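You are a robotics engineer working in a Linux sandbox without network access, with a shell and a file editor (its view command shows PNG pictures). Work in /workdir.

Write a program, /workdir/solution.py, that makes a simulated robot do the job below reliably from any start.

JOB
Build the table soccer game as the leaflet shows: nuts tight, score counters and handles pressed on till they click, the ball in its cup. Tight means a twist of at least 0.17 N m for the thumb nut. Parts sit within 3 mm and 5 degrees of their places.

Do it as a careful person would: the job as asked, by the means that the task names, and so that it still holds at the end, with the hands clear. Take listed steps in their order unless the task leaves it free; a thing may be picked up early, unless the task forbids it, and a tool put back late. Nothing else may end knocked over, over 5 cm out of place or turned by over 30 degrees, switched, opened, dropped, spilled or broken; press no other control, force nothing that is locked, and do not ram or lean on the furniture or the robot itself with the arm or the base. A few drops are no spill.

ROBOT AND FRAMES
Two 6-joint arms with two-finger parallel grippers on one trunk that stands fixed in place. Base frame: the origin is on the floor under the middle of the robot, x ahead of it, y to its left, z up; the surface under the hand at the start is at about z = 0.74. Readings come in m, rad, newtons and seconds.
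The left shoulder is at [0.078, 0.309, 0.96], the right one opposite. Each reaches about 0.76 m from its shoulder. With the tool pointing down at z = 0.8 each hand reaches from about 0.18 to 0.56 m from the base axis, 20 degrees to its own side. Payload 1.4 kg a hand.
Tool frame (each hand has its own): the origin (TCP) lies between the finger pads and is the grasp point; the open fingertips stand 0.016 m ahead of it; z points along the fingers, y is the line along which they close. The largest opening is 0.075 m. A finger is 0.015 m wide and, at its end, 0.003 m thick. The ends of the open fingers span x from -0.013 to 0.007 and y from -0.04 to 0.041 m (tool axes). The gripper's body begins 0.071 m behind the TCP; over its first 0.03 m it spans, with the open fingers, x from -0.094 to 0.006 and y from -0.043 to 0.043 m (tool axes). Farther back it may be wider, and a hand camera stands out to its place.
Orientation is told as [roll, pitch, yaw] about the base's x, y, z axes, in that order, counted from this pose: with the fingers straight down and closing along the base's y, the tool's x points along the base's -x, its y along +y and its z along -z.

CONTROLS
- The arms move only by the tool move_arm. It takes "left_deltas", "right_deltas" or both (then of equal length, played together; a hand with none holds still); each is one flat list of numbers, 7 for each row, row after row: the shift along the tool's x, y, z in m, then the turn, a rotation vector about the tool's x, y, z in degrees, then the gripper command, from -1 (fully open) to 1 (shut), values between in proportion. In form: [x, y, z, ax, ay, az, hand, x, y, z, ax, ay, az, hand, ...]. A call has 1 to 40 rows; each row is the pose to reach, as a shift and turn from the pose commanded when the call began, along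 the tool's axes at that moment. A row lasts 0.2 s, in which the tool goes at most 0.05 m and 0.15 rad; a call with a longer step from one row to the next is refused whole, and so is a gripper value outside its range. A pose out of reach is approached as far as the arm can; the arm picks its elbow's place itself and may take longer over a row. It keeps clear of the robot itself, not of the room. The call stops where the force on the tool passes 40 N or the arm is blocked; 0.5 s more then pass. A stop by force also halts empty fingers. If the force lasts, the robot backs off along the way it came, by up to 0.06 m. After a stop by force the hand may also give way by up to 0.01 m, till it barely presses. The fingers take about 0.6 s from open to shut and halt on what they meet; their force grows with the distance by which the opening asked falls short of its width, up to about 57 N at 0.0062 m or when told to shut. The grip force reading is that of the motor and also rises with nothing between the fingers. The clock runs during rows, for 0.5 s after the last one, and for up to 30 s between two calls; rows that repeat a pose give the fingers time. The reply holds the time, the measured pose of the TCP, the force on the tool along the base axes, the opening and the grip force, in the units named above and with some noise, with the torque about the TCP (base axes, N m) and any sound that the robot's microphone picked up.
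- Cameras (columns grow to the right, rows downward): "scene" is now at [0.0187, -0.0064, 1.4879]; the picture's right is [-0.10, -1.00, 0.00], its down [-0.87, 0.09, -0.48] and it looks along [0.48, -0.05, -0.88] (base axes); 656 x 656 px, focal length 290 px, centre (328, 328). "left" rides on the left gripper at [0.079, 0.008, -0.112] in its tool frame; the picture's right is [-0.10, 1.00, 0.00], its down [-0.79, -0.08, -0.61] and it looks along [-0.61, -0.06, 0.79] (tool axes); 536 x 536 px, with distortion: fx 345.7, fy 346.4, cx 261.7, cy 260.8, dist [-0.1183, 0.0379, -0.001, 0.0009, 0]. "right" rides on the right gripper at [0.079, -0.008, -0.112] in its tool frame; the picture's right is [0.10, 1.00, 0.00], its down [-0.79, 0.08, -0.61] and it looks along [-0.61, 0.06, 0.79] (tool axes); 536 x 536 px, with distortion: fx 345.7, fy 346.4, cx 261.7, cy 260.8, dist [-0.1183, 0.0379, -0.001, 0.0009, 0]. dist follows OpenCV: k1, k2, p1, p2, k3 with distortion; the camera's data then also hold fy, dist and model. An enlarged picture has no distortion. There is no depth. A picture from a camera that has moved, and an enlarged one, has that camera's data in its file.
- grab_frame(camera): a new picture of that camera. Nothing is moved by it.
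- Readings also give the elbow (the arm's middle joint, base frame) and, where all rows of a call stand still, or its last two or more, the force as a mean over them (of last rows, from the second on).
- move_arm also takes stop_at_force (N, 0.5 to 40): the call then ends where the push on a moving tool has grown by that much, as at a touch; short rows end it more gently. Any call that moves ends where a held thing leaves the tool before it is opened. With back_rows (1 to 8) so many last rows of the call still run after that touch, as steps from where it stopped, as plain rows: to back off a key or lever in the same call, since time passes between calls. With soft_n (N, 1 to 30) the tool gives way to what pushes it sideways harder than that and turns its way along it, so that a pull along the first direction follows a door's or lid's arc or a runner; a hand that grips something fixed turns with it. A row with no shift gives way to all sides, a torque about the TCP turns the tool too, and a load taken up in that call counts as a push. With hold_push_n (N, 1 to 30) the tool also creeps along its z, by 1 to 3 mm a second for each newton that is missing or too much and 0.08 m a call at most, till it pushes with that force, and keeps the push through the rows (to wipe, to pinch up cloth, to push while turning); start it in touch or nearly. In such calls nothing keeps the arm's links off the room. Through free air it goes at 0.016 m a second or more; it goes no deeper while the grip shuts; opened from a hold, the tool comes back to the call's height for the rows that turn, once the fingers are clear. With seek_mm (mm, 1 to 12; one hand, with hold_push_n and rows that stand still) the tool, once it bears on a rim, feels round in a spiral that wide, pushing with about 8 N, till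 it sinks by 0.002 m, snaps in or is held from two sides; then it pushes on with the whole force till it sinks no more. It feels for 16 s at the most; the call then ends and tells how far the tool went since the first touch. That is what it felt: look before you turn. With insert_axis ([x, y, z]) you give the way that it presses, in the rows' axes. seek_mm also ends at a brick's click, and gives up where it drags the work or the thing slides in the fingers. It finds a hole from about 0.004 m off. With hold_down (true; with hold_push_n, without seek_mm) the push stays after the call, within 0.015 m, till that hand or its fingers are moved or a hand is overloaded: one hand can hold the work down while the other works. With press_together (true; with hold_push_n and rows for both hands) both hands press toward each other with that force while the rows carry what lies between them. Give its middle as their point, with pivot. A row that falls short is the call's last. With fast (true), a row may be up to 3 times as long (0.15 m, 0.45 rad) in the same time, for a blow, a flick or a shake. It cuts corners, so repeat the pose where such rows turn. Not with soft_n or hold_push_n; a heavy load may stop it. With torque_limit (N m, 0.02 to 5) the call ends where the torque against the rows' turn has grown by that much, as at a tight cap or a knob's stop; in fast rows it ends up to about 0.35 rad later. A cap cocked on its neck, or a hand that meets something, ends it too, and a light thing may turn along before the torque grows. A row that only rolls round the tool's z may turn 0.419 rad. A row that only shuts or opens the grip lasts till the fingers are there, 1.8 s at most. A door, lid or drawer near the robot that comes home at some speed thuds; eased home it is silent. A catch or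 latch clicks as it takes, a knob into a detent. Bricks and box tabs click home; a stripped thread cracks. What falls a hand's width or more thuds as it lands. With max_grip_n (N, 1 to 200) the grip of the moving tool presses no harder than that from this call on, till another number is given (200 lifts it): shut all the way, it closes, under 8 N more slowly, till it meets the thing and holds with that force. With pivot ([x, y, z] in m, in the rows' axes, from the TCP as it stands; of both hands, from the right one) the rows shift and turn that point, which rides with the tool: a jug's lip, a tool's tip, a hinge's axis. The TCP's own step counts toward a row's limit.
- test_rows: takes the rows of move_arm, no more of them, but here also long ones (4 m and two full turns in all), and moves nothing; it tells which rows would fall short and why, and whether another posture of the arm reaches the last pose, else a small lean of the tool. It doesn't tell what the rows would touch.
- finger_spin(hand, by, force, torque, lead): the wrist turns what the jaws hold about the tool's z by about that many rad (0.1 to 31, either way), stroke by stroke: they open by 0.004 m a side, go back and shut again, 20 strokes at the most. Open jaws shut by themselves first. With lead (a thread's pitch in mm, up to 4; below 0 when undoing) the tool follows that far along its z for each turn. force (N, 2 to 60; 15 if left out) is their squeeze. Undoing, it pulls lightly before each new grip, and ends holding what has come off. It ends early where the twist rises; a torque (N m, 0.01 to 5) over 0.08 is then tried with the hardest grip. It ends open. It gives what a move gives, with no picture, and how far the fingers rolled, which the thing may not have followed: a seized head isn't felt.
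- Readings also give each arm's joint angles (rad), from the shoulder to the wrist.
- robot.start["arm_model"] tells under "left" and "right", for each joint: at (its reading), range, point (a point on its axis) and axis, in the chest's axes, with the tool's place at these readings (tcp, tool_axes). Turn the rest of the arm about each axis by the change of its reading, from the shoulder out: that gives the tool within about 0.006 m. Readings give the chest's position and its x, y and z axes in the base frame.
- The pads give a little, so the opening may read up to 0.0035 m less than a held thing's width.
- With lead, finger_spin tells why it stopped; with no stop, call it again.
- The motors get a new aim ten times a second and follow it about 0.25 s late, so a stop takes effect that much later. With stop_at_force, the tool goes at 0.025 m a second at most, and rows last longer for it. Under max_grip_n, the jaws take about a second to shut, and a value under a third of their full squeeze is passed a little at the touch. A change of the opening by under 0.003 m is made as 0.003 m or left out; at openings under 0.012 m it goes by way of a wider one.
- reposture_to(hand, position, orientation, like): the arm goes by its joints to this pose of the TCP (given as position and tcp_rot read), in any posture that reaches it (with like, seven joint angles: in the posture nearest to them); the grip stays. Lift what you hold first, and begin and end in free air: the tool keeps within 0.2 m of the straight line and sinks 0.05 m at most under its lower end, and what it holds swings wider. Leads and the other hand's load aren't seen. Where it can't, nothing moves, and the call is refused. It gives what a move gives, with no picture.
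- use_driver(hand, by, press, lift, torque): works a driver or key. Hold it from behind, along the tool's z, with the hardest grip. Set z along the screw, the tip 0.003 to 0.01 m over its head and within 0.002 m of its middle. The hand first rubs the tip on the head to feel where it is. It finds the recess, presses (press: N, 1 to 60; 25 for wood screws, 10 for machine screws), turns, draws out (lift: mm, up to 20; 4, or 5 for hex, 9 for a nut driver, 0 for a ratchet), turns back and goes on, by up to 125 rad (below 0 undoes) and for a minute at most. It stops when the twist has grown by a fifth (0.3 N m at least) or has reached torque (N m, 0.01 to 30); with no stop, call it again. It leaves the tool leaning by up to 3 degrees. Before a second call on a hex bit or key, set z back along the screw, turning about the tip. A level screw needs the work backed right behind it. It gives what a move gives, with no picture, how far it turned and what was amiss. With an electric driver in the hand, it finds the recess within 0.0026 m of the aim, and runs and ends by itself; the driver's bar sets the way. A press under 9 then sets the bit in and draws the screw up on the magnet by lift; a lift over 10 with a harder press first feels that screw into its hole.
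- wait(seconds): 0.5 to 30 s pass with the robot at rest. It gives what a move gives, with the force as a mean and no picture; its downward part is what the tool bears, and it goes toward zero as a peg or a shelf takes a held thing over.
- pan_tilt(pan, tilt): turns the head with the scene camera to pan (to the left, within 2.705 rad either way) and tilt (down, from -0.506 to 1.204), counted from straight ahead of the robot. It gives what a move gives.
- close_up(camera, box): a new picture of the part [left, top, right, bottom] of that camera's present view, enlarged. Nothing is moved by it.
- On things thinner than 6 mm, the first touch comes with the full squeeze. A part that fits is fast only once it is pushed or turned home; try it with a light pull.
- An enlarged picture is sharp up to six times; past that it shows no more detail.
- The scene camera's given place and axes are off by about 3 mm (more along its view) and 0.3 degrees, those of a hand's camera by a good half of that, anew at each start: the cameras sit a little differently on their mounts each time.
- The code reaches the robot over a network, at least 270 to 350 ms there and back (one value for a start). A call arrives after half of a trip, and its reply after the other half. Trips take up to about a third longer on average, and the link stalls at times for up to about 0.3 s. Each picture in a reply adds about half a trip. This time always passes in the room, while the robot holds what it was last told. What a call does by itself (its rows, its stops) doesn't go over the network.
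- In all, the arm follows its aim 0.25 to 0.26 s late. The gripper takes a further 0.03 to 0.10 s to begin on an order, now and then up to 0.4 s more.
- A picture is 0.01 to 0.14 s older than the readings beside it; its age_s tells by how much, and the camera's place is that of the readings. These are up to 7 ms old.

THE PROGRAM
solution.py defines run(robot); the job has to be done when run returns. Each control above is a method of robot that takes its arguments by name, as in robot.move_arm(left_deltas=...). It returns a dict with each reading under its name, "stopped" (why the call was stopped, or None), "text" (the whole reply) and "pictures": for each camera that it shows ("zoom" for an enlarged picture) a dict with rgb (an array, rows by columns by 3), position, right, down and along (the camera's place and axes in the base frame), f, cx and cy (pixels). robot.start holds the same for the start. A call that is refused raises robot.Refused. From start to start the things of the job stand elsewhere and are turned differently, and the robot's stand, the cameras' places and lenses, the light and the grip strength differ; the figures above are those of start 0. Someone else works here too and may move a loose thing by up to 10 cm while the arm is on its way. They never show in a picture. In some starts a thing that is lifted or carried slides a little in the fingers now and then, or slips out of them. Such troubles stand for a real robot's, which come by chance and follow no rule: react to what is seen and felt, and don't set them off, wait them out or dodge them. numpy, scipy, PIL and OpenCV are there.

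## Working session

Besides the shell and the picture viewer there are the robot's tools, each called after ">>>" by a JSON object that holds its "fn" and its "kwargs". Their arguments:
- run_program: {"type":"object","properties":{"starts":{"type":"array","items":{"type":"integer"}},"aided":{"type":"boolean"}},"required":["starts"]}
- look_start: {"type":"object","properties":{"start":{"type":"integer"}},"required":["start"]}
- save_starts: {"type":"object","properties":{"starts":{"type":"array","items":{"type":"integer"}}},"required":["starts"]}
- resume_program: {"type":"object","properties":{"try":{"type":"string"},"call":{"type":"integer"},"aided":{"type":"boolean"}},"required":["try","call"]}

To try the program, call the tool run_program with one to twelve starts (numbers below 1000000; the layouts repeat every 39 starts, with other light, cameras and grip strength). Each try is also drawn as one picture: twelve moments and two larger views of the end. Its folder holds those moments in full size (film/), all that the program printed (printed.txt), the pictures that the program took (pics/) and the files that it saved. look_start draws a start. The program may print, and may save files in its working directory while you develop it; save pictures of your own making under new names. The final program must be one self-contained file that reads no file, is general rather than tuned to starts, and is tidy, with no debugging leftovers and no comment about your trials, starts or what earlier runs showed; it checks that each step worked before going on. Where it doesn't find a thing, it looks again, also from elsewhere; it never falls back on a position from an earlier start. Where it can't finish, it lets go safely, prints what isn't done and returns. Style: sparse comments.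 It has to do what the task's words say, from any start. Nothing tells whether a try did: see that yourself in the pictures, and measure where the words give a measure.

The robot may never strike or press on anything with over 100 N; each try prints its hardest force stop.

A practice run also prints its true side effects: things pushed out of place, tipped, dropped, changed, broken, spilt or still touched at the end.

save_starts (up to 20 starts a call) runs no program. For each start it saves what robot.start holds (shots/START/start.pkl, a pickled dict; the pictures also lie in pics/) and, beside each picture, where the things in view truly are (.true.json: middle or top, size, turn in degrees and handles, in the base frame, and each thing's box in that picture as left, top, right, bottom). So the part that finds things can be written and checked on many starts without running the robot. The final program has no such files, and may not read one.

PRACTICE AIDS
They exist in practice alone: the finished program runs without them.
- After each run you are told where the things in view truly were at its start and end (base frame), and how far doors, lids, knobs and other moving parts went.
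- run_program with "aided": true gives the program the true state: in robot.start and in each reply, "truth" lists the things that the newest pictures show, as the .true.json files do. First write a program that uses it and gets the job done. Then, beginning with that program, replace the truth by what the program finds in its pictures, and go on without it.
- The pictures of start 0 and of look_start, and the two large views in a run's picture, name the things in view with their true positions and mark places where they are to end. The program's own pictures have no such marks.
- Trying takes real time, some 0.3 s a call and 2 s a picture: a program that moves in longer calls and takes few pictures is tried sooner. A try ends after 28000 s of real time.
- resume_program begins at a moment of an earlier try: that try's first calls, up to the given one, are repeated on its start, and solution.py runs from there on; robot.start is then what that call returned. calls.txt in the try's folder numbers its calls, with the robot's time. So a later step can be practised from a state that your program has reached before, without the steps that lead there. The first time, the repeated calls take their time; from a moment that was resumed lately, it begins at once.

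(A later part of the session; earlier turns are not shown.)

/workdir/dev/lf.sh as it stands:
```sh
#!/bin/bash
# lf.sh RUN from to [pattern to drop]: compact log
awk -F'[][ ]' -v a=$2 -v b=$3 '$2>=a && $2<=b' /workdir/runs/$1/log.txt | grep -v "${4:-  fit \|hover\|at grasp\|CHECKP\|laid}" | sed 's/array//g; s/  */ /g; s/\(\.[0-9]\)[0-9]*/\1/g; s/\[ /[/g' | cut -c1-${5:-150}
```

>>> {"fn": "run_program", "kwargs": {"starts": [57,58,61,62,64,65,40,44,54,55]}}

```text
start 57: the program ran to its end; ended at 6016 s after 2781 calls; force stops 1, the hardest at 40 N; side effects: none; picture: runs/048_start57/film.png
truly, at the start (base frame, m): soccer game case middle [0.509, -0.195, 0.781], turned -90.0 degrees; red defense rod middle [0.559, 0.397, 0.776], turned -76.0 degrees; blue attack rod middle [0.544, 0.308, 0.776], turned -86.0 degrees; red attack rod middle [0.567, 0.441, 0.776], turned -86.0 degrees; blue defense rod middle [0.551, 0.352, 0.776], turned -76.0 degrees; goal middle [0.298, -0.226, 0.76], turned 98.0 degrees; side rail middle [0.438, 0.236, 0.746], turned -91.0 degrees; goal middle [0.411, -0.373, 0.76], turned -108.0 degrees; side rail middle [0.622, -0.523, 0.746], turned -106.0 degrees; small ball middle [0.618, -0.353, 0.751], turned 74.0 degrees; rod handle middle [0.323, 0.055, 0.75], turned -166.0 degrees; thumb nut middle [0.632, 0.076, 0.746], turned -123.0 degrees; rod handle middle [0.397, 0.042, 0.75], turned 11.0 degrees; thumb nut middle [0.554, 0.089, 0.746], turned 95.0 degrees; rod handle middle [0.463, -0.051, 0.75], turned 158.0 degrees; thumb nut middle [0.397, -0.056, 0.746], turned -173.0 degrees
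truly, at the end (base frame, m): soccer game case middle [0.441, -0.026, 0.781], turned -90.0 degrees; red defense rod middle [0.341, -0.003, 0.785], turned 90.0 degrees; blue attack rod middle [0.408, -0.034, 0.785], turned 3.0 degrees; red attack rod middle [0.476, -0.01, 0.785], turned 0.0 degrees; blue defense rod middle [0.542, -0.032, 0.785], turned 180.0 degrees; goal middle [0.287, -0.026, 0.774], turned 90.0 degrees; side rail middle [0.443, 0.063, 0.804], turned -90.0 degrees; goal middle [0.596, -0.026, 0.774], turned -90.0 degrees; side rail middle [0.442, -0.115, 0.804], turned -90.0 degrees; small ball middle [0.618, -0.353, 0.751], turned 74.0 degrees; rod handle middle [0.469, -0.47, 0.75], turned -1.0 degrees; thumb nut middle [0.574, 0.062, 0.816], turned 106.0 degrees; rod handle middle [0.388, -0.512, 0.75], turned -31.0 degrees; thumb nut middle [0.31, 0.064, 0.816], turned 22.0 degrees; rod handle middle [0.315, -0.468, 0.751], turned 15.0 degrees; rod handle middle [0.411, 0.162, 0.75], turned 134.0 degrees
side rail: the side rail was dropped
red score counter: it does not stay in its place
red score counter: it does not stay in its place
red score counter: it does not stay in its place
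red score counter: it does not stay in its place
red score counter: it does not stay in its place
red score counter: it does not stay in its place
weep
    yield self.visit(arm, T[best])
          ~~~~~~~~~~^^^^^^^^^^^^^^
  File "solution.py", line 1383, in visit
    self.travel(arm, T)
    ~~~~~~~~~~~^^^^^^^^
  File "solution.py", line 2647, in _dropping
    if _TAPE[0].t > CAP: raise Cap()
                         ^^^^^^^^^^^
<run_path>.Cap

start 58: the program ran to its end; ended at 4861 s after 2222 calls; force stops 0; side effects: none; picture: runs/048_start58/film.png
truly, at the start (base frame, m): soccer game case middle [0.402, -0.153, 0.781], turned -90.0 degrees; blue attack rod middle [0.344, 0.355, 0.776], turned -93.0 degrees; blue defense rod middle [0.343, 0.4, 0.776], turned -84.0 degrees; goal middle [0.292, -0.465, 0.76], turned -33.0 degrees; side rail middle [0.361, 0.224, 0.746], turned -61.0 degrees; goal middle [0.224, -0.302, 0.76], turned -31.0 degrees; side rail middle [0.339, -0.397, 0.746], turned 90.0 degrees; thumb nut middle [0.31, 0.009, 0.746], turned -93.0 degrees; rod handle middle [0.239, 0.043, 0.75], turned -1.0 degrees; thumb nut middle [0.252, 0.107, 0.746], turned -33.0 degrees; rod handle middle [0.457, 0.019, 0.75], turned 171.0 degrees; thumb nut middle [0.479, 0.095, 0.746], turned -141.0 degrees; rod handle middle [0.393, 0.089, 0.75], turned 26.0 degrees; thumb nut middle [0.261, -0.018, 0.746], turned -80.0 degrees; red score counter middle [0.566, 0.007, 0.747], turned -16.0 degrees; blue score counter middle [0.591, 0.295, 0.747], turned 93.0 degrees
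truly, at the end (base frame, m): soccer game case middle [0.449, -0.062, 0.781], turned -79.0 degrees; red defense rod middle [0.349, -0.066, 0.785], turned 169.0 degrees; blue attack rod middle [0.419, -0.082, 0.785], turned -166.0 degrees; red attack rod middle [0.48, -0.04, 0.785], turned 148.0 degrees; blue defense rod middle [0.55, -0.054, 0.785], turned 11.0 degrees; goal middle [0.298, -0.091, 0.774], turned 101.0 degrees; side rail middle [0.434, 0.025, 0.804], turned 101.0 degrees; goal middle [0.601, -0.032, 0.774], turned -78.0 degrees; side rail middle [0.468, -0.149, 0.804], turned 101.0 degrees; small ball middle [0.302, -0.16, 0.788], turned -84.0 degrees; rod handle middle [0.577, -0.191, 0.794], turned -169.0 degrees; thumb nut middle [0.597, -0.124, 0.816], turned 106.0 degrees; rod handle middle [0.452, 0.097, 0.794], turned 12.0 degrees; thumb nut middle [0.563, 0.051, 0.816], turned -117.0 degrees; rod handle middle [0.322, 0.07, 0.794], turned 13.0 degrees; thumb nut middle [0.303, 0.0, 0.816], turned 147.0 degrees
goal: the way for the case could not be cleared
handle of the blue defense rod: it cannot be brought to its place
ball: it did not go in
ball: it did not go in
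ball: it did not go in
not done: []

start 61: the program ran to its end; ended at 4926 s after 2164 calls; force stops 0; side effects: none; picture: runs/048_start61/film.png
truly, at the start (base frame, m): soccer game case middle [0.409, -0.195, 0.781], turned -90.0 degrees; red defense rod middle [0.355, 0.391, 0.776], turned -86.0 degrees; blue attack rod middle [0.351, 0.301, 0.776], turned -94.0 degrees; red attack rod middle [0.357, 0.436, 0.776], turned -94.0 degrees; blue defense rod middle [0.353, 0.346, 0.776], turned -86.0 degrees; goal middle [0.26, -0.367, 0.76], turned 3.0 degrees; side rail middle [0.35, 0.215, 0.746], turned -101.0 degrees; goal middle [0.511, -0.358, 0.76], turned 161.0 degrees; side rail middle [0.345, -0.437, 0.746], turned -84.0 degrees; small ball middle [0.195, -0.318, 0.751], turned 71.0 degrees; rod handle middle [0.234, 0.009, 0.75], turned 156.0 degrees; thumb nut middle [0.381, -0.01, 0.746], turned 125.0 degrees; rod handle middle [0.306, 0.05, 0.75], turned -1.0 degrees; thumb nut middle [0.572, 0.163, 0.746], turned 107.0 degrees; rod handle middle [0.323, -0.045, 0.75], turned -168.0 degrees; thumb nut middle [0.196, -0.095, 0.746], turned 50.0 degrees
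truly, at the end (base frame, m): soccer game case middle [0.468, -0.027, 0.781], turned -77.0 degrees; red defense rod middle [0.367, -0.035, 0.785], turned 13.0 degrees; blue attack rod middle [0.438, -0.048, 0.785], turned 13.0 degrees; red attack rod middle [0.498, -0.004, 0.785], turned 13.0 degrees; blue defense rod middle [0.568, -0.016, 0.785], turned 13.0 degrees; goal middle [0.619, 0.009, 0.774], turned -77.0 degrees; side rail middle [0.45, 0.06, 0.804], turned -77.0 degrees; goal middle [0.318, -0.06, 0.774], turned 103.0 degrees; side rail middle [0.49, -0.113, 0.804], turned -77.0 degrees; small ball middle [0.325, -0.129, 0.788], turned 174.0 degrees; rod handle middle [0.337, 0.101, 0.794], turned 13.0 degrees; thumb nut middle [0.36, -0.142, 0.816], turned 52.0 degrees; rod handle middle [0.6, -0.152, 0.794], turned 13.0 degrees; thumb nut middle [0.578, 0.09, 0.816], turned 66.0 degrees; rod handle middle [0.467, 0.132, 0.794], turned 13.0 degrees; thumb nut middle [0.618, -0.084, 0.816], turned 86.0 degrees
thumb nut: it cannot be brought to its place
thumb nut: it cannot be brought to its place
thumb nut: it cannot be brought to its place
thumb nut: it cannot be brought to its place
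thumb nut: it cannot be brought to its place
thumb nut: it cannot be brought to its place
thumb nut: it cannot be brought to its place
thumb nut: it cannot be brought to its place
thumb nut: it cannot be brought to its place
GAVE UP Trouble('the thumb nut could not be fitted')
not done: ['thumb nut']

start 62: the program ran to its end; ended at 3884 s after 1820 calls; force stops 0; side effects: none; picture: runs/048_start62/film.png
truly, at the start (base frame, m): soccer game case middle [0.432, -0.18, 0.781], turned -92.0 degrees; red defense rod middle [0.47, 0.378, 0.776], turned -38.0 degrees; blue attack rod middle [0.451, 0.29, 0.776], turned -46.0 degrees; red attack rod middle [0.48, 0.422, 0.776], turned -46.0 degrees; blue defense rod middle [0.46, 0.334, 0.776], turned -38.0 degrees; goal middle [0.363, -0.349, 0.76], turned -175.0 degrees; side rail middle [0.387, 0.213, 0.746], turned -87.0 degrees; goal middle [0.316, -0.515, 0.76], turned -170.0 degrees; side rail middle [0.539, -0.431, 0.746], turned -83.0 degrees; small ball middle [0.292, -0.334, 0.751], turned -24.0 degrees; rod handle middle [0.383, 0.115, 0.75], turned -170.0 degrees; thumb nut middle [0.297, 0.001, 0.746], turned -171.0 degrees; rod handle middle [0.352, -0.02, 0.75], turned -5.0 degrees; thumb nut middle [0.626, 0.153, 0.746], turned -48.0 degrees; rod handle middle [0.412, 0.031, 0.75], turned 167.0 degrees; thumb nut middle [0.528, 0.142, 0.746], turned -48.0 degrees
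truly, at the end (base frame, m): soccer game case middle [0.475, -0.019, 0.781], turned -76.0 degrees; red defense rod middle [0.374, -0.027, 0.785], turned 14.0 degrees; blue attack rod middle [0.446, -0.039, 0.785], turned 14.0 degrees; red attack rod middle [0.505, 0.003, 0.785], turned 14.0 degrees; blue defense rod middle [0.575, -0.006, 0.785], turned 14.0 degrees; goal middle [0.326, -0.054, 0.774], turned 104.0 degrees; side rail middle [0.497, -0.104, 0.804], turned 104.0 degrees; goal middle [0.625, 0.019, 0.774], turned -76.0 degrees; side rail middle [0.454, 0.068, 0.804], turned -76.0 degrees; small ball middle [0.333, -0.123, 0.788], turned -46.0 degrees; rod handle middle [0.609, -0.141, 0.794], turned 12.0 degrees; thumb nut middle [0.625, -0.073, 0.816], turned -168.0 degrees; rod handle middle [0.48, -0.174, 0.794], turned 14.0 degrees; thumb nut middle [0.327, 0.037, 0.816], turned -51.0 degrees; rod handle middle [0.341, 0.108, 0.794], turned 14.0 degrees; thumb nut middle [0.583, 0.099, 0.816], turned 137.0 degrees
not done: []

start 64: the program ran to its end; ended at 4228 s after 1931 calls; force stops 2, the hardest at 40 N; side effects: none; picture: runs/048_start64/film.png
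truly, at the start (base frame, m): soccer game case middle [0.464, -0.205, 0.781], turned -90.0 degrees; red defense rod middle [0.458, 0.405, 0.776], turned -87.0 degrees; blue attack rod middle [0.466, 0.315, 0.776], turned -94.0 degrees; red attack rod middle [0.454, 0.45, 0.776], turned -94.0 degrees; blue defense rod middle [0.462, 0.36, 0.776], turned -87.0 degrees; goal middle [0.293, -0.374, 0.76], turned 113.0 degrees; side rail middle [0.625, 0.223, 0.746], turned 105.0 degrees; goal middle [0.396, -0.384, 0.76], turned 76.0 degrees; side rail middle [0.49, -0.473, 0.746], turned -82.0 degrees; small ball middle [0.576, -0.349, 0.751], turned -60.0 degrees; rod handle middle [0.438, 0.106, 0.75], turned 156.0 degrees; thumb nut middle [0.392, 0.167, 0.746], turned 2.0 degrees; rod handle middle [0.377, 0.047, 0.75], turned -12.0 degrees; thumb nut middle [0.468, -0.02, 0.746], turned 66.0 degrees; rod handle middle [0.413, -0.038, 0.75], turned -168.0 degrees; thumb nut middle [0.311, 0.196, 0.746], turned 55.0 degrees
truly, at the end (base frame, m): soccer game case middle [0.471, -0.051, 0.781], turned -80.0 degrees; red defense rod middle [0.371, -0.053, 0.785], turned 10.0 degrees; blue attack rod middle [0.441, -0.068, 0.785], turned -164.0 degrees; red attack rod middle [0.504, -0.03, 0.785], turned 19.0 degrees; blue defense rod middle [0.573, -0.045, 0.785], turned 8.0 degrees; goal middle [0.625, -0.024, 0.774], turned -80.0 degrees; side rail middle [0.487, -0.138, 0.804], turned 100.0 degrees; goal middle [0.32, -0.077, 0.774], turned 99.0 degrees; side rail middle [0.457, 0.037, 0.804], turned -80.0 degrees; small ball middle [0.323, -0.146, 0.788], turned 13.0 degrees; rod handle middle [0.48, 0.107, 0.794], turned 10.0 degrees; thumb nut middle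 [0.327, 0.014, 0.816], turned 138.0 degrees; rod handle middle [0.466, -0.205, 0.794], turned 10.0 degrees; thumb nut middle [0.618, -0.116, 0.816], turned 178.0 degrees; rod handle middle [0.597, -0.182, 0.794], turned 9.0 degrees; thumb nut middle [0.358, -0.161, 0.816], turned 25.0 degrees
thumb nut: it did not go in
not done: []

start 65: the program ran to its end; ended at 3988 s after 1771 calls; force stops 0; side effects: none; picture: runs/048_start65/film.png
truly, at the start (base frame, m): soccer game case middle [0.46, -0.186, 0.781], turned 80.0 degrees; red defense rod middle [0.459, 0.368, 0.776], turned -43.0 degrees; blue attack rod middle [0.437, 0.281, 0.776], turned -52.0 degrees; red attack rod middle [0.47, 0.412, 0.776], turned -52.0 degrees; blue defense rod middle [0.448, 0.325, 0.776], turned -43.0 degrees; goal middle [0.288, -0.39, 0.76], turned 174.0 degrees; side rail middle [0.42, 0.2, 0.746], turned -90.0 degrees; goal middle [0.557, -0.369, 0.76], turned 108.0 degrees; side rail middle [0.465, -0.517, 0.746], turned -92.0 degrees; small ball middle [0.412, -0.342, 0.751], turned 27.0 degrees; rod handle middle [0.249, 0.003, 0.75], turned 172.0 degrees; thumb nut middle [0.624, 0.137, 0.746], turned -24.0 degrees; rod handle middle [0.305, 0.04, 0.75], turned 10.0 degrees; thumb nut middle [0.353, 0.153, 0.746], turned -58.0 degrees; rod handle middle [0.409, 0.053, 0.75], turned 173.0 degrees; thumb nut middle [0.416, 0.13, 0.746], turned 176.0 degrees
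truly, at the end (base frame, m): soccer game case middle [0.37, -0.217, 0.781], turned 104.0 degrees; red defense rod middle [0.469, -0.202, 0.785], turned -166.0 degrees; blue attack rod middle [0.399, -0.192, 0.785], turned -166.0 degrees; red attack rod middle [0.339, -0.237, 0.785], turned -167.0 degrees; blue defense rod middle [0.27, -0.222, 0.785], turned -167.0 degrees; goal middle [0.519, -0.179, 0.774], turned -75.0 degrees; side rail middle [0.391, -0.303, 0.804], turned 104.0 degrees; goal middle [0.219, -0.253, 0.774], turned 102.0 degrees; side rail middle [0.349, -0.129, 0.804], turned -76.0 degrees; small ball middle [0.512, -0.112, 0.788], turned 160.0 degrees; rod handle middle [0.236, -0.087, 0.794], turned -167.0 degrees; thumb nut middle [0.22, -0.162, 0.816], turned -84.0 degrees; rod handle middle [0.503, -0.337, 0.794], turned -166.0 degrees; thumb nut middle [0.262, -0.335, 0.816], turned -89.0 degrees; rod handle middle [0.366, -0.056, 0.794], turned 16.0 degrees; thumb nut middle [0.476, -0.099, 0.816], turned 133.0 degrees
not done: []

start 40: the program ran to its end; ended at 6070 s after 2883 calls; force stops 0; side effects: none; picture: runs/048_start40/film.png
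truly, at the start (base frame, m): soccer game case middle [0.501, -0.101, 0.781], turned -88.0 degrees; red defense rod middle [0.441, 0.47, 0.776], turned -137.0 degrees; blue attack rod middle [0.466, 0.383, 0.776], turned -138.0 degrees; red attack rod middle [0.428, 0.513, 0.776], turned -138.0 degrees; blue defense rod middle [0.453, 0.427, 0.776], turned -137.0 degrees; goal middle [0.304, -0.313, 0.76], turned -34.0 degrees; side rail middle [0.441, 0.275, 0.746], turned -90.0 degrees; goal middle [0.393, -0.292, 0.76], turned -99.0 degrees; side rail middle [0.471, -0.404, 0.746], turned 102.0 degrees; small ball middle [0.279, -0.142, 0.751], turned 128.0 degrees; rod handle middle [0.297, 0.061, 0.75], turned 164.0 degrees; thumb nut middle [0.288, 0.146, 0.746], turned 56.0 degrees; rod handle middle [0.375, 0.158, 0.75], turned -6.0 degrees; thumb nut middle [0.527, 0.2, 0.746], turned 167.0 degrees; rod handle middle [0.444, 0.108, 0.75], turned -162.0 degrees; thumb nut middle [0.648, 0.205, 0.746], turned -88.0 degrees
truly, at the end (base frame, m): soccer game case middle [0.422, -0.077, 0.781], turned -114.0 degrees; red defense rod middle [0.336, -0.025, 0.785], turned 156.0 degrees; blue attack rod middle [0.386, -0.075, 0.785], turned -24.0 degrees; red attack rod middle [0.46, -0.077, 0.785], turned -24.0 degrees; blue defense rod middle [0.511, -0.124, 0.785], turned -24.0 degrees; side rail middle [0.388, -0.159, 0.804], turned -114.0 degrees; goal middle [0.563, -0.141, 0.774], turned -114.0 degrees; side rail middle [0.46, 0.003, 0.804], turned 66.0 degrees; small ball middle [0.451, -0.323, 0.751], turned -8.0 degrees; rod handle middle [0.337, -0.434, 0.75], turned 107.0 degrees; thumb nut middle [0.266, -0.106, 0.816], turned 131.0 degrees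; rod handle middle [0.375, 0.158, 0.75], turned -6.0 degrees; thumb nut middle [0.338, 0.057, 0.816], turned -109.0 degrees; rod handle middle [0.322, 0.224, 0.75], turned -88.0 degrees; thumb nut middle [0.508, -0.213, 0.816], turned -49.0 degrees; rod handle middle [0.344, 0.106, 0.75], turned 62.0 degrees
thumb nut: it did not go in
thumb nut: the thumb nut was dropped
thumb nut: it does not get tight
thumb nut: it does not get tight
thumb nut: it does not get tight
thumb nut: it does not get tight
k
    views.append(self.visit(arm, T))
                 ~~~~~~~~~~^^^^^^^^
  File "solution.py", line 1383, in visit
    self.travel(arm, T)
    ~~~~~~~~~~~^^^^^^^^
  File "solution.py", line 2647, in _dropping
    if _TAPE[0].t > CAP: raise Cap()
                         ^^^^^^^^^^^
<run_path>.Cap

start 44: the program ran to its end; ended at 4840 s after 2229 calls; force stops 0; side effects: none; picture: runs/048_start44/film.png
truly, at the start (base frame, m): soccer game case middle [0.462, -0.141, 0.781], turned -92.0 degrees; red defense rod middle [0.402, 0.457, 0.776], turned -82.0 degrees; blue attack rod middle [0.39, 0.368, 0.776], turned -92.0 degrees; red attack rod middle [0.407, 0.502, 0.776], turned -92.0 degrees; blue defense rod middle [0.396, 0.412, 0.776], turned -82.0 degrees; goal middle [0.309, -0.321, 0.76], turned -96.0 degrees; side rail middle [0.628, 0.219, 0.746], turned -93.0 degrees; goal middle [0.366, -0.296, 0.76], turned -92.0 degrees; side rail middle [0.432, -0.43, 0.746], turned 101.0 degrees; small ball middle [0.505, -0.326, 0.751], turned -94.0 degrees; rod handle middle [0.258, 0.059, 0.75], turned 160.0 degrees; thumb nut middle [0.329, 0.24, 0.746], turned -158.0 degrees; rod handle middle [0.347, 0.062, 0.75], turned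 23.0 degrees; rod handle middle [0.417, 0.128, 0.75], turned 174.0 degrees; thumb nut middle [0.409, 0.204, 0.746], turned 10.0 degrees; rod handle middle [0.484, 0.112, 0.75], turned 10.0 degrees
truly, at the end (base frame, m): soccer game case middle [0.456, -0.02, 0.781], turned -88.0 degrees; red defense rod middle [0.357, -0.01, 0.785], turned -178.0 degrees; blue attack rod middle [0.424, -0.035, 0.785], turned -177.0 degrees; red attack rod middle [0.491, -0.004, 0.785], turned 3.0 degrees; blue defense rod middle [0.558, -0.026, 0.785], turned -38.0 degrees; goal middle [0.612, -0.014, 0.774], turned -87.0 degrees; side rail middle [0.462, -0.109, 0.804], turned 92.0 degrees; goal middle [0.303, -0.026, 0.774], turned 92.0 degrees; side rail middle [0.455, 0.069, 0.804], turned 92.0 degrees; small ball middle [0.505, -0.326, 0.751], turned -94.0 degrees; rod handle middle [0.564, -0.165, 0.794], turned -177.0 degrees; thumb nut middle [0.586, 0.073, 0.816], turned -37.0 degrees; rod handle middle [0.429, -0.174, 0.794], turned -178.0 degrees; thumb nut middle [0.323, 0.064, 0.816], turned 106.0 degrees; rod handle middle [0.485, 0.135, 0.794], turned 4.0 degrees; thumb nut middle [0.329, -0.114, 0.816], turned -150.0 degrees
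blue score counter: the blue score counter was dropped
ball: a ball was not found
ball: a ball was not found
ball: a ball was not found
ball: a ball was not found
ball: a ball was not found
ball: a ball was not found
ball: a ball was not found
ball: a ball was not found
ball: a ball was not found
GAVE UP Trouble('the ball could not be fitted')
not done: ['ball']

start 54: the program ran to its end; ended at 4805 s after 2226 calls; force stops 0; side effects: none; picture: runs/048_start54/film.png
truly, at the start (base frame, m): soccer game case middle [0.51, -0.156, 0.781], turned 92.0 degrees; red defense rod middle [0.6, 0.41, 0.776], turned -85.0 degrees; blue attack rod middle [0.592, 0.321, 0.776], turned -95.0 degrees; red attack rod middle [0.604, 0.455, 0.776], turned -95.0 degrees; blue defense rod middle [0.596, 0.366, 0.776], turned -85.0 degrees; goal middle [0.504, -0.553, 0.76], turned 6.0 degrees; side rail middle [0.492, 0.219, 0.746], turned -96.0 degrees; goal middle [0.494, -0.496, 0.76], turned 10.0 degrees; side rail middle [0.469, -0.436, 0.746], turned -94.0 degrees; small ball middle [0.414, -0.352, 0.751], turned -108.0 degrees; rod handle middle [0.426, 0.116, 0.75], turned -160.0 degrees; thumb nut middle [0.297, 0.161, 0.746], turned 117.0 degrees; rod handle middle [0.341, -0.008, 0.75], turned -18.0 degrees; thumb nut middle [0.368, 0.333, 0.746], turned -65.0 degrees; rod handle middle [0.451, 0.022, 0.75], turned 156.0 degrees; thumb nut middle [0.307, 0.059, 0.746], turned -52.0 degrees
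truly, at the end (base frame, m): soccer game case middle [0.396, -0.214, 0.781], turned 90.0 degrees; red defense rod middle [0.496, -0.222, 0.785], turned -180.0 degrees; blue attack rod middle [0.429, -0.197, 0.785], turned 0.0 degrees; red attack rod middle [0.361, -0.226, 0.785], turned -1.0 degrees; blue defense rod middle [0.296, -0.196, 0.785], turned 180.0 degrees; goal middle [0.549, -0.213, 0.774], turned -89.0 degrees; side rail middle [0.395, -0.125, 0.804], turned -90.0 degrees; goal middle [0.245, -0.213, 0.774], turned -90.0 degrees; side rail middle [0.395, -0.303, 0.804], turned -90.0 degrees; small ball middle [0.559, -0.146, 0.788], turned -46.0 degrees; rod handle middle [0.496, -0.361, 0.794], turned 0.0 degrees; thumb nut middle [0.263, -0.302, 0.816], turned 63.0 degrees; rod handle middle [0.36, -0.365, 0.794], turned 180.0 degrees; thumb nut middle [0.527, -0.125, 0.816], turned 117.0 degrees; rod handle middle [0.43, -0.058, 0.794], turned 1.0 degrees; thumb nut middle [0.263, -0.124, 0.816], turned -69.0 degrees
blue attack rod: it did not go in
ball: it did not go in
ball: it did not go in
ball: it did not go in
not done: []

start 55: the program ran to its end; ended at 5699 s after 2547 calls; force stops 0; side effects: none; picture: runs/048_start55/film.png
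truly, at the start (base frame, m): soccer game case middle [0.531, -0.077, 0.781], turned -87.0 degrees; red defense rod middle [0.465, 0.519, 0.776], turned -139.0 degrees; blue attack rod middle [0.474, 0.429, 0.776], turned -139.0 degrees; red attack rod middle [0.461, 0.563, 0.776], turned -139.0 degrees; blue defense rod middle [0.47, 0.474, 0.776], turned -139.0 degrees; goal middle [0.306, -0.097, 0.76], turned -73.0 degrees; side rail middle [0.589, 0.352, 0.746], turned -91.0 degrees; goal middle [0.351, -0.257, 0.76], turned -8.0 degrees; side rail middle [0.59, -0.28, 0.746], turned -93.0 degrees; small ball middle [0.465, -0.387, 0.751], turned -31.0 degrees; rod handle middle [0.302, 0.105, 0.75], turned 176.0 degrees; thumb nut middle [0.349, 0.179, 0.746], turned -83.0 degrees; rod handle middle [0.404, 0.168, 0.75], turned -3.0 degrees; thumb nut middle [0.538, 0.231, 0.746], turned 44.0 degrees; rod handle middle [0.471, 0.206, 0.75], turned 174.0 degrees; thumb nut middle [0.364, 0.293, 0.746], turned 53.0 degrees
truly, at the end (base frame, m): soccer game case middle [0.454, -0.027, 0.781], turned -77.0 degrees; red defense rod middle [0.354, -0.034, 0.785], turned 13.0 degrees; blue attack rod middle [0.425, -0.047, 0.785], turned 13.0 degrees; red attack rod middle [0.485, -0.004, 0.785], turned 14.0 degrees; blue defense rod middle [0.555, -0.017, 0.785], turned 14.0 degrees; goal middle [0.606, 0.009, 0.774], turned -77.0 degrees; side rail middle [0.477, -0.113, 0.804], turned -77.0 degrees; goal middle [0.304, -0.062, 0.774], turned 103.0 degrees; side rail middle [0.434, 0.06, 0.804], turned -77.0 degrees; small ball middle [0.311, -0.131, 0.788], turned -97.0 degrees; rod handle middle [0.457, -0.182, 0.794], turned 13.0 degrees; thumb nut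 middle [0.347, -0.144, 0.816], turned 163.0 degrees; rod handle middle [0.453, 0.132, 0.794], turned 14.0 degrees; thumb nut middle [0.604, -0.084, 0.816], turned -15.0 degrees; rod handle middle [0.323, 0.101, 0.794], turned 13.0 degrees; thumb nut middle [0.563, 0.09, 0.816], turned -30.0 degrees
red score counter: it does not stay in its place
red score counter: it does not stay in its place
not done: []
```

```bash
cd /workdir; grep -a -n "DONE\|TROUBLE" runs/048_start57/log.txt | cut -c1-90 | tail -14; dev/lf.sh 048_start57 1100 1500 | grep -v "stroke\|try\|run lag" | head -120
```

```text
247:[382 829s] DONE blue attack rod
257:[394 858s] TROUBLE the side rail was dropped
287:[440 939s] DONE side rail
312:[468 992s] DONE side rail
388:[595 1267s] DONE thumb nut
479:[746 1578s] DONE thumb nut
579:[938 1991s] DONE thumb nut
685:[1155 2428s] DONE thumb nut
783:[1385 2948s] TROUBLE it does not stay in its place
881:[1611 3467s] TROUBLE it does not stay in its place
981:[1857 4023s] TROUBLE it does not stay in its place
1107:[2159 4660s] TROUBLE it does not stay in its place
1205:[2377 5129s] TROUBLE it does not stay in its place
1315:[2632 5683s] TROUBLE it does not stay in its place
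[1141 2410s] STOPPED move_arm stopped in row 14 (right hand): the held thing left the tool; the commanded pose is now the measured one
[1155 2428s] DONE thumb nut
[1155 2428s] tow red score counter right [694.5 -35.3 770.2] 45.0 [-140.5 156.0 0. ]
[1161 2448s] towed [-5.2 7.1 2.4 -1.3 -0.6 -0.5]
[1169 2465s] offer red score counter [546.9 135.0 746.9 ] -43 0.7 0.7 False
[1169 2465s] found red score counter [546.9 135.0 746.9 ] -43 0.7
[1169 2465s] route red score counter 3 hops 12.4 left 14 checks [370. 330.] tilts 7.0 7.0
[1185 2499s] offer red score counter [549.1 136.6 746.9 ] -43 0.6 0.6 False
[1185 2499s] found red score counter [549.1 136.6 746.9 ] -43 0.6
[1185 2499s] route red score counter 3 hops 12.9 left 38 checks [355. 150.] tilts 0.0 0.0
[1185 2499s] tow red score counter left [556.8 122.2 771. ] 15.0 [-118.7 52.8 0. ]
[1191 2525s] towed [0.1 5.4 1.4 -1.3 -0.2 0.1]
[1200 2539s] offer red score counter [422.5 183.0 746.9 ] -27 0.4 0.4 False
[1200 2539s] found red score counter [422.5 183.0 746.9 ] -27 0.4
[1200 2539s] route red score counter 3 hops 12.0 left 14 checks [355. 255.] tilts 0.0 0.0
[1200 2539s] tow red score counter left [430.8 172.7 770.2 ] 15.0 [-27.4 12.2 0. ]
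[1206 2557s] towed [2.2 7.8 0.9 -1.5 0.1 0.1]
[1215 2571s] offer red score counter [392.6 196.6 746.9 ] -22 0.5 0.5 False
[1215 2571s] found red score counter [392.6 196.6 746.9 ] -22 0.5
[1215 2571s] route red score counter 3 hops 12.0 left 14 checks [355. 255.] tilts 0.0 0.0
[1215 2571s] tow red score counter left [401.3 187.3 770.1] 15.0 [-24.2 17.6 0. ]
[1221 2589s] towed [-0.2 5.6 0.9 -1.0 -0.0 0.0]
[1230 2602s] offer red score counter [363.2 208.9 746.9 ] -16 0.5 0.5 False
[1230 2602s] found red score counter [363.2 208.9 746.9 ] -16 0.5
[1230 2602s] route red score counter 2 hops 10.3 left 10 checks [370. -30.] tilts 30.0 33.0
[1230 2602s] tow red score counter left [372.3 200.5 770.8] 15.0 [-3.1 29.8 0. ]
[1236 2620s] towed [-2.2 5.0 1.9 -0.5 -0.6 -0.1]
[1243 2631s] offer red score counter [356.7 232.4 746.9 ] -14 0.6 0.6 False
[1243 2631s] found red score counter [356.7 232.4 746.9 ] -14 0.6
[1243 2631s] route red score counter 2 hops 10.2 left 10 checks [370. -30.] tilts 30.0 33.0
[1243 2631s] tow red score counter left [367.2 234.1 770.1] 15.0 [20.0 -22.2 0. ]
[1249 2652s] towed [14.3 -14.8 -1.9 3.0 3.2 -0.0]
[1256 2663s] offer red score counter [360.5 230.1 746.9 ] -14 0.6 0.6 False
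[1256 2663s] found red score counter [360.5 230.1 746.9 ] -14 0.6
[1256 2663s] route red score counter 2 hops 10.2 left 10 checks [370. -30.] tilts 30.0 33.0
[1256 2663s] tow red score counter left [369.4 224.5 770.1] 15.0 [20.0 -22.2 0. ]
[1262 2684s] towed [-5.5 19.7 -2.2 -4.2 -0.9 0.2 ]
[1271 2697s] offer red score counter [363.4 227.9 746.9 ] -14 0.5 0.5 False
[1271 2697s] found red score counter [363.4 227.9 746.9 ] -14 0.5
[1271 2697s] route red score counter 2 hops 10.2 left 10 checks [370. -30.] tilts 30.0 33.0
[1271 2697s] tow red score counter left [373.9 227.9 770.1] 15.0 [-9.2 28.5 0. ]
[1277 2718s] towed [2.8 -1.9 0.8 0.3 0.7 0.0]
[1286 2731s] offer red score counter [348.6 242.5 746.9 ] -10 0.5 0.5 False
[1286 2731s] found red score counter [348.6 242.5 746.9 ] -10 0.5
[1286 2731s] route red score counter 2 hops 10.1 left 10 checks [370. -30.] tilts 30.0 33.0
[1286 2731s] tow red score counter left [358.6 238.1 770.0] 15.0 [15. -25.9 0. ]
[1292 2751s] towed [-2.2 15.5 0.5 -3.2 -0.7 0.6]
[1299 2762s] offer red score counter [348.6 238.9 746.9 ] -10 0.5 0.5 False
[1299 2762s] found red score counter [348.6 238.9 746.9 ] -10 0.5
[1299 2762s] route red score counter 2 hops 10.1 left 10 checks [370. -30.] tilts 30.0 33.0
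[1299 2762s] tow red score counter left [357.6 236.5 770.1] 15.0 [20.0 -22.2 0. ]
[1305 2780s] towed [3.4 15.3 -2.3 -3.2 0.7 0.2]
[1314 2793s] offer red score counter [348.9 237.6 746.9 ] -10 0.5 0.5 False
[1314 2793s] found red score counter [348.9 237.6 746.9 ] -10 0.5
[1314 2793s] route red score counter 2 hops 10.1 left 10 checks [370. -30.] tilts 30.0 33.0
[1314 2793s] tow red score counter left [358.7 236.6 770.1] 15.0 [20.0 -22.2 0. ]
[1320 2812s] towed [22.9 1.2 -6.1 -0.6 5.1 0.2]
[1327 2822s] offer red score counter [349.5 239.1 746.9 ] -10 0.6 0.6 False
[1327 2822s] found red score counter [349.5 239.1 746.9 ] -10 0.6
[1327 2822s] route red score counter 2 hops 10.1 left 10 checks [370. -30.] tilts 30.0 33.0
[1327 2822s] tow red score counter left [359.1 231.7 771.3] 15.0 [20.0 -22.2 0. ]
[1333 2843s] towed [-8.0 13.3 -1.1 -2.8 -1.5 -0.6]
[1342 2857s] offer red score counter [356.3 231.7 746.9 ] -11 0.5 0.5 False
[1342 2857s] found red score counter [356.3 231.7 746.9 ] -11 0.5
[1342 2857s] route red score counter 2 hops 10.2 left 10 checks [370. -30.] tilts 30.0 33.0
[1342 2857s] tow red score counter left [365.9 228.6 769.9] 15.0 [-3.1 29.8 0. ]
[1348 2874s] towed [-1.0 -3.5 -1.9 0.6 0.3 -0.3 ]
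[1357 2887s] offer red score counter [353.6 251.5 746.9 ] -10 0.5 0.5 False
[1357 2887s] found red score counter [353.6 251.5 746.9 ] -10 0.5
[1357 2887s] route red score counter 2 hops 10.1 left 10 checks [370. -30.] tilts 30.0 33.0
[1357 2887s] tow red score counter left [364.7 252.5 770.1] 15.0 [9.2 -28.5 0. ]
[1363 2907s] towed [4.5 -3.7 0.3 0.8 0.9 -0.0]
[1370 2917s] offer red score counter [359.5 241.9 746.9 ] -10 0.6 0.6 False
[1370 2917s] found red score counter [359.5 241.9 746.9 ] -10 0.6
[1370 2917s] route red score counter 2 hops 10.2 left 10 checks [370. -30.] tilts 30.0 33.0
[1370 2917s] tow red score counter left [368.4 241.9 770.1] 15.0 [9.2 -28.5 0. ]
[1376 2934s] towed [2.9 -1.7 1.6 0.4 0.6 0.2]
[1385 2948s] offer red score counter [359.0 238.0 746.9 ] -11 0.5 0.5 False
[1385 2948s] found red score counter [359.0 238.0 746.9 ] -11 0.5
[1385 2948s] TROUBLE it does not stay in its place
[1388 2958s] route red score counter 2 hops 10.2 left 10 checks [370. -45.] tilts 30.0 33.0
[1388 2958s] tow red score counter left [368.8 236.2 769.8] 15.0 [15. -25.9 0. ]
[1395 2980s] towed [6.2 3.4 -1.0 -1.0 1.6 -0.1 ]
[1404 2993s] offer red score counter [360.6 231.6 746.9 ] -12 0.5 0.5 False
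[1404 2993s] found red score counter [360.6 231.6 746.9 ] -12 0.5
[1404 2993s] route red score counter 2 hops 10.2 left 10 checks [370. -45.] tilts 30.0 33.0
[1404 2993s] tow red score counter left [370.4 230.7 770.1] 15.0 [-9.2 28.5 0. ]
[1410 3010s] towed [-1.2 -2.2 -1.1 0.6 0.0 -0.2]
[1417 3020s] offer red score counter [350.5 252.0 746.9 ] -11 0.4 0.4 False
[1417 3020s] found red score counter [350.5 252.0 746.9 ] -11 0.4
[1417 3020s] route red score counter 2 hops 10.1 left 10 checks [370. -45.] tilts 30.0 33.0
[1417 3020s] tow red score counter left [363.2 255.7 771.6] 15.0 [9.2 -28.5 0. ]
[1423 3040s] towed [-7.3 -1.3 3. 0.2 -2.0 0.1]
[1430 3053s] offer red score counter [353.5 229.8 746.9 ] -16 0.6 0.6 False
[1430 3053s] found red score counter [353.5 229.8 746.9 ] -16 0.6
[1430 3053s] route red score counter 2 hops 10.1 left 10 checks [370. -45.] tilts 30.0 33.0
[1430 3053s] tow red score counter left [365.5 230.7 770.1] 15.0 [20.0 -22.2 0. ]
[1436 3073s] towed [8.2 -18.4 -2.4 3.4 1.9 -1.2]
[1443 3086s] offer red score counter [358.3 225.8 746.9 ] -15 0.6 0.6 False
[1443 3086s] found red score counter [358.3 225.8 746.9 ] -15 0.6
[1443 3086s] route red score counter 2 hops 10.2 left 10 checks [370. -45.] tilts 30.0 33.0
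[1443 3086s] tow red score counter left [368.9 217.7 770.1] 15.0 [-3.1 29.8 0. ]
[1449 3107s] towed [0.3 2.2 1.7 -0.7 0.0 -0.0]
[1456 3118s] offer red score counter [351.2 238.2 746.9 ] -11 0.5 0.5 False
[1456 3118s] found red score counter [351.2 238.2 746.9 ] -11 0.5
[1456 3118s] route red score counter 2 hops 10.1 left 10 checks [370. -45.] tilts 30.0 33.0
[1456 3118s] tow red score counter left [364.7 229.4 772.2] 15.0 [20.0 -22.2 0. ]
[1462 3137s] towed [-15.3 10.1 -0.7 -2.2 -3.5 -0.9]
[1471 3151s] offer red score counter [357.7 233.9 746.9 ] -11 0.5 0.5 False
[1471 3151s] found red score counter [357.7 233.9 746.9 ] -11 0.5
[1471 3151s] route red score counter 2 hops 10.2 left 10 checks [370. -45.] tilts 30.0 33.0
[1471 3151s] tow red score counter left [371.6 237.5 770.9] 15.0 [20.0 -22.2 0. ]
[1477 3174s] towed [-5.4 -3.2 3.3 0.5 -1.1 0.4]
[1486 3188s] offer red score counter [361.0 231.0 746.9 ] -11 0.6 0.6 False
[1486 3188s] found red score counter [361.0 231.0 746.9 ] -11 0.6
[1486 3188s] route red score counter 2 hops 10.2 left 10 checks [370. -45.] tilts 30.0 33.0
[1486 3188s] tow red score counter left [371.3 231.7 769.7] 21.0 [20.0 -22.2 0. ]
[1492 3206s] towed [22.3 -4.6 -6.7 0.4 5.1 -0.9]
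[1499 3217s] offer red score counter [361.5 230.6 746.9 ] -11 0.5 0.5 False
[1499 3217s] found red score counter [361.5 230.6 746.9 ] -11 0.5
```

View /workdir/runs/048_start57/film.png

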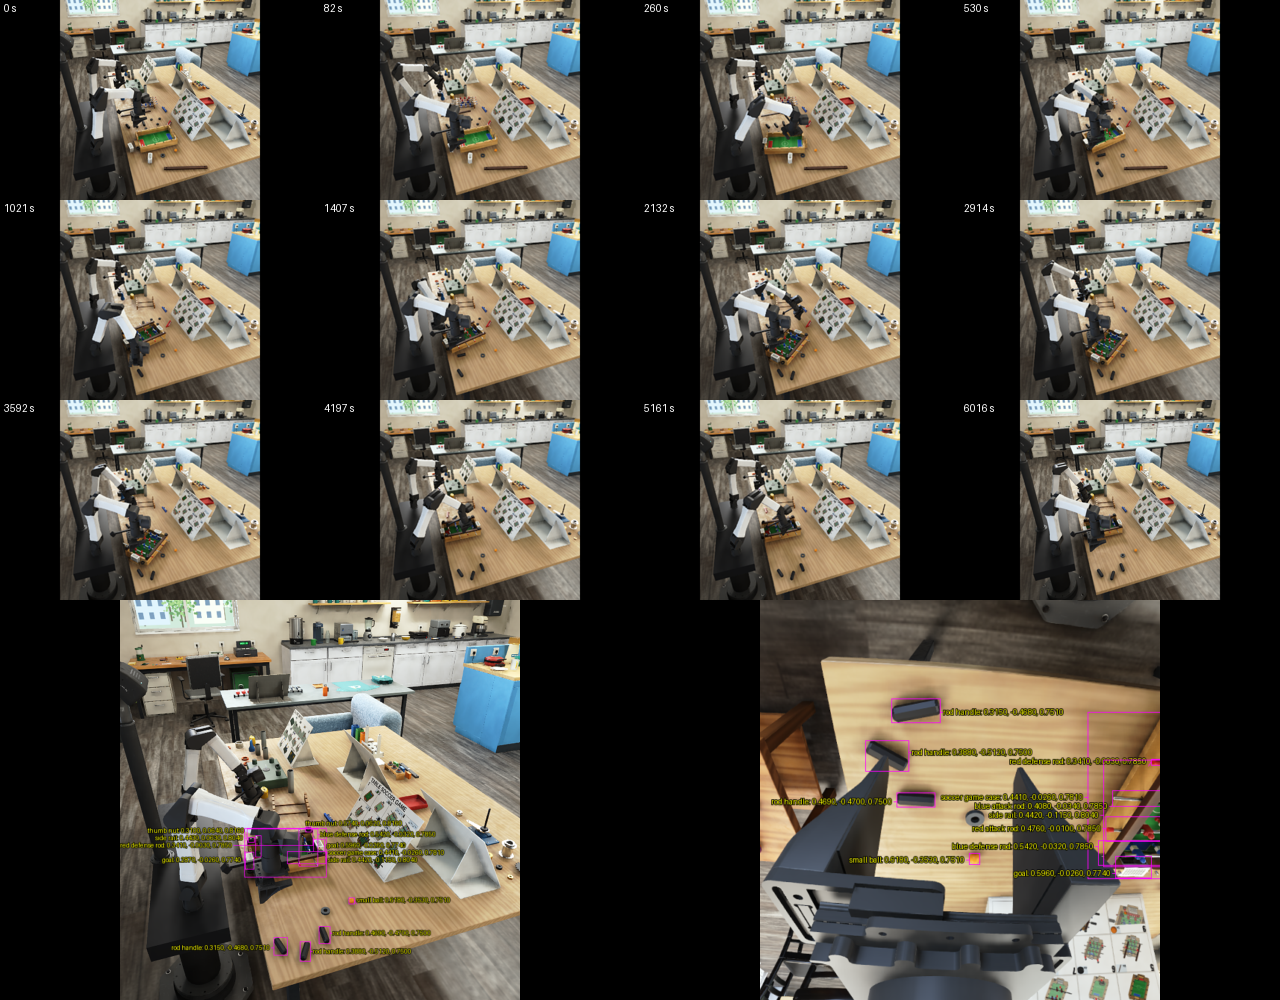

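```bash
cd /workdir; dev/lf.sh 048_start57 1169 1185 xxxx 170; echo; grep -a "DONE\|TROUBLE" runs/048_start61/log.txt | cut -c1-90 | sed -n '9,22p'; grep -a "found thumb" runs/048_start61/log.txt | head
```

```text
[1169 2465s] offer red score counter [546.9 135.0 746.9 ] -43 0.7 0.7 False
[1169 2465s] found red score counter [546.9 135.0 746.9 ] -43 0.7
[1169 2465s] route red score counter 3 hops 12.4 left 14 checks [370. 330.] tilts 7.0 7.0
[1171 2472s] fit red score counter [-0.2 2.0 -0.3 0.0 0.0 0.4 ] 0.9 = 0.8 1 181
[1175 2480s] fit red score counter [-0.5 2.8 -1.0 -0.3 -0.3 0.4] 0.9 = 0.8 1 191
[1175 2480s] hover [-1.3 -0.6 1.8 0.3 -0.7 0.2]
[1176 2486s] at grasp [1.3 2.7 -6.3 -0.8 0.0 -0.0]
[1185 2499s] offer red score counter [549.1 136.6 746.9 ] -43 0.6 0.6 False
[1185 2499s] found red score counter [549.1 136.6 746.9 ] -43 0.6
[1185 2499s] route red score counter 3 hops 12.9 left 38 checks [355. 150.] tilts 0.0 0.0
[1185 2499s] tow red score counter left [556.8 122.2 771. ] 15.0 [-118.7 52.8 0. ]

[673 1521s] DONE thumb nut
[834 1872s] DONE thumb nut
[976 2181s] DONE thumb nut
[1024 2291s] TROUBLE it cannot be brought to its place
[1139 2574s] TROUBLE it cannot be brought to its place
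[1174 2665s] TROUBLE it cannot be brought to its place
[1210 2750s] TROUBLE it cannot be brought to its place
[1266 2884s] TROUBLE it cannot be brought to its place
[1302 2969s] TROUBLE it cannot be brought to its place
[1339 3056s] TROUBLE it cannot be brought to its place
[1380 3157s] TROUBLE it cannot be brought to its place
[1417 3250s] TROUBLE it cannot be brought to its place
[1477 3371s] DONE red score counter
[1571 3576s] DONE blue score counter
[66 153s] found thumb nut [372.32  -9.65] 0 0.61
[66 153s] found thumb nut [564.87 165.25] 0 0.39
[66 153s] found thumb nut [186.94 -94.77] 0 0.29
[66 153s] found thumb nut [167.83   8.17] 0 0.22
[217 521s] found thumb nut [226.66 -65.7  746.  ] 0 0.57
```

```bash
cd /workdir; grep -a "DONE\|TROUBLE" runs/048_start40/log.txt | cut -c1-90 | sed -n '8,22p';  grep -a "ball" runs/048_start44/log.txt | cut -c1-130 | head -40
```

```text
[539 1198s] DONE side rail
[676 1486s] DONE thumb nut
[815 1773s] DONE thumb nut
[955 2062s] DONE thumb nut
[1076 2305s] TROUBLE it did not go in
[1082 2322s] TROUBLE the thumb nut was dropped
[1531 3272s] TROUBLE it does not get tight
[1998 4231s] TROUBLE it does not get tight
[2440 5128s] TROUBLE it does not get tight
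[2880 6064s] TROUBLE it does not get tight
[1663 3594s] stand ball 0.3 [460. -30.] 12 [29.45  0.  ]
[1725 3722s]   offer ball [ 494.44 -334.41  750.83] 0 0.18 0.18 False
[1729 3732s]   fit ball [-0.4   0.13  0.11 -0.01 -0.   -0.  ] 0.45 = 0.88 0.24 29
[1744 3761s]   offer ball [ 494.44 -334.41  750.83] 0 0.18 0.03 False
[1744 3761s]   offer ball [ 494.44 -334.41  750.83] 0 0.18 0.03 False
[1749 3779s]   fit ball [ 1.42  1.69 -0.06 -0.02 -0.01  0.  ] 0.26 = 0.72 0.1 23
[1749 3779s] TROUBLE a ball was not found
[1779 3849s]   offer ball [425.59 483.97 809.39] 0 0.26 0.26 True
[1784 3862s]   fit ball [-0.56  2.63 -2.64 -0.03 -0.11  0.  ] 0.04 = 0.06 0.03 2
[1784 3862s]   offer ball [ 494.43 -334.4   750.83] 0 0.17 0.0 False
[1800 3891s]   offer ball [ 494.43 -334.4   750.83] 0 0.17 0.0 False
[1800 3891s]   offer ball [ 494.43 -334.4   750.83] 0 0.17 0.0 False
[1800 3891s] TROUBLE a ball was not found
[1854 4004s]   offer ball [ 494.93 -331.06  750.83] 0 0.28 0.01 False
[1854 4004s]   offer ball [ 494.93 -331.06  750.83] 0 0.28 0.01 False
[1854 4004s] TROUBLE a ball was not found
[1856 4011s] stand ball 0.8 [460. -60.] 12 [4.02 0.75]
[1896 4094s]   offer ball [ 494.36 -334.94  750.83] 0 0.16 0.0 False
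[1899 4102s]   offer ball [ 494.36 -334.94  750.83] 0 0.16 0.0 False
[1927 4161s] TROUBLE a ball was not found
[1977 4279s] TROUBLE a ball was not found
[1980 4290s] stand ball 1.3 [460.  10.] 12 [4.8  1.19]
[2049 4436s]   offer ball [ 494.09 -331.54  750.83] 0 0.33 0.01 False
[2049 4436s]   offer ball [ 494.09 -331.54  750.83] 0 0.33 0.01 False
[2049 4436s] TROUBLE a ball was not found
[2087 4527s]   offer ball [ 496.1  -334.31  750.83] 0 0.15 0.0 False
[2098 4550s]   offer ball [ 494.69 -333.01  750.83] 0 0.24 0.01 False
[2098 4550s]   offer ball [ 494.69 -333.01  750.83] 0 0.24 0.01 False
[2098 4550s] TROUBLE a ball was not found
[2101 4562s] stand ball 2.2 [460. -30.] 0 [5.2  2.01]
[2170 4707s]   offer ball [ 494.92 -331.51  750.83] 0 0.2 0.01 False
[2170 4707s]   offer ball [ 494.92 -331.51  750.83] 0 0.2 0.01 False
[2170 4707s] TROUBLE a ball was not found
[2172 4713s] stand ball 2.0 [460. -30.] 0 [2.02 2.01]
[2207 4792s]   offer ball [ 495.6  -332.22  750.83] 0 0.11 0.0 False
[2220 4821s]   offer ball [ 494.74 -331.13  750.83] 0 0.24 0.01 False
[2220 4821s]   offer ball [ 494.74 -331.13  750.83] 0 0.24 0.01 False
[2220 4821s] TROUBLE a ball was not found
[2220 4821s] GAVE UP the ball could not be fitted 
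[2229 4840s] END ['ball']
```

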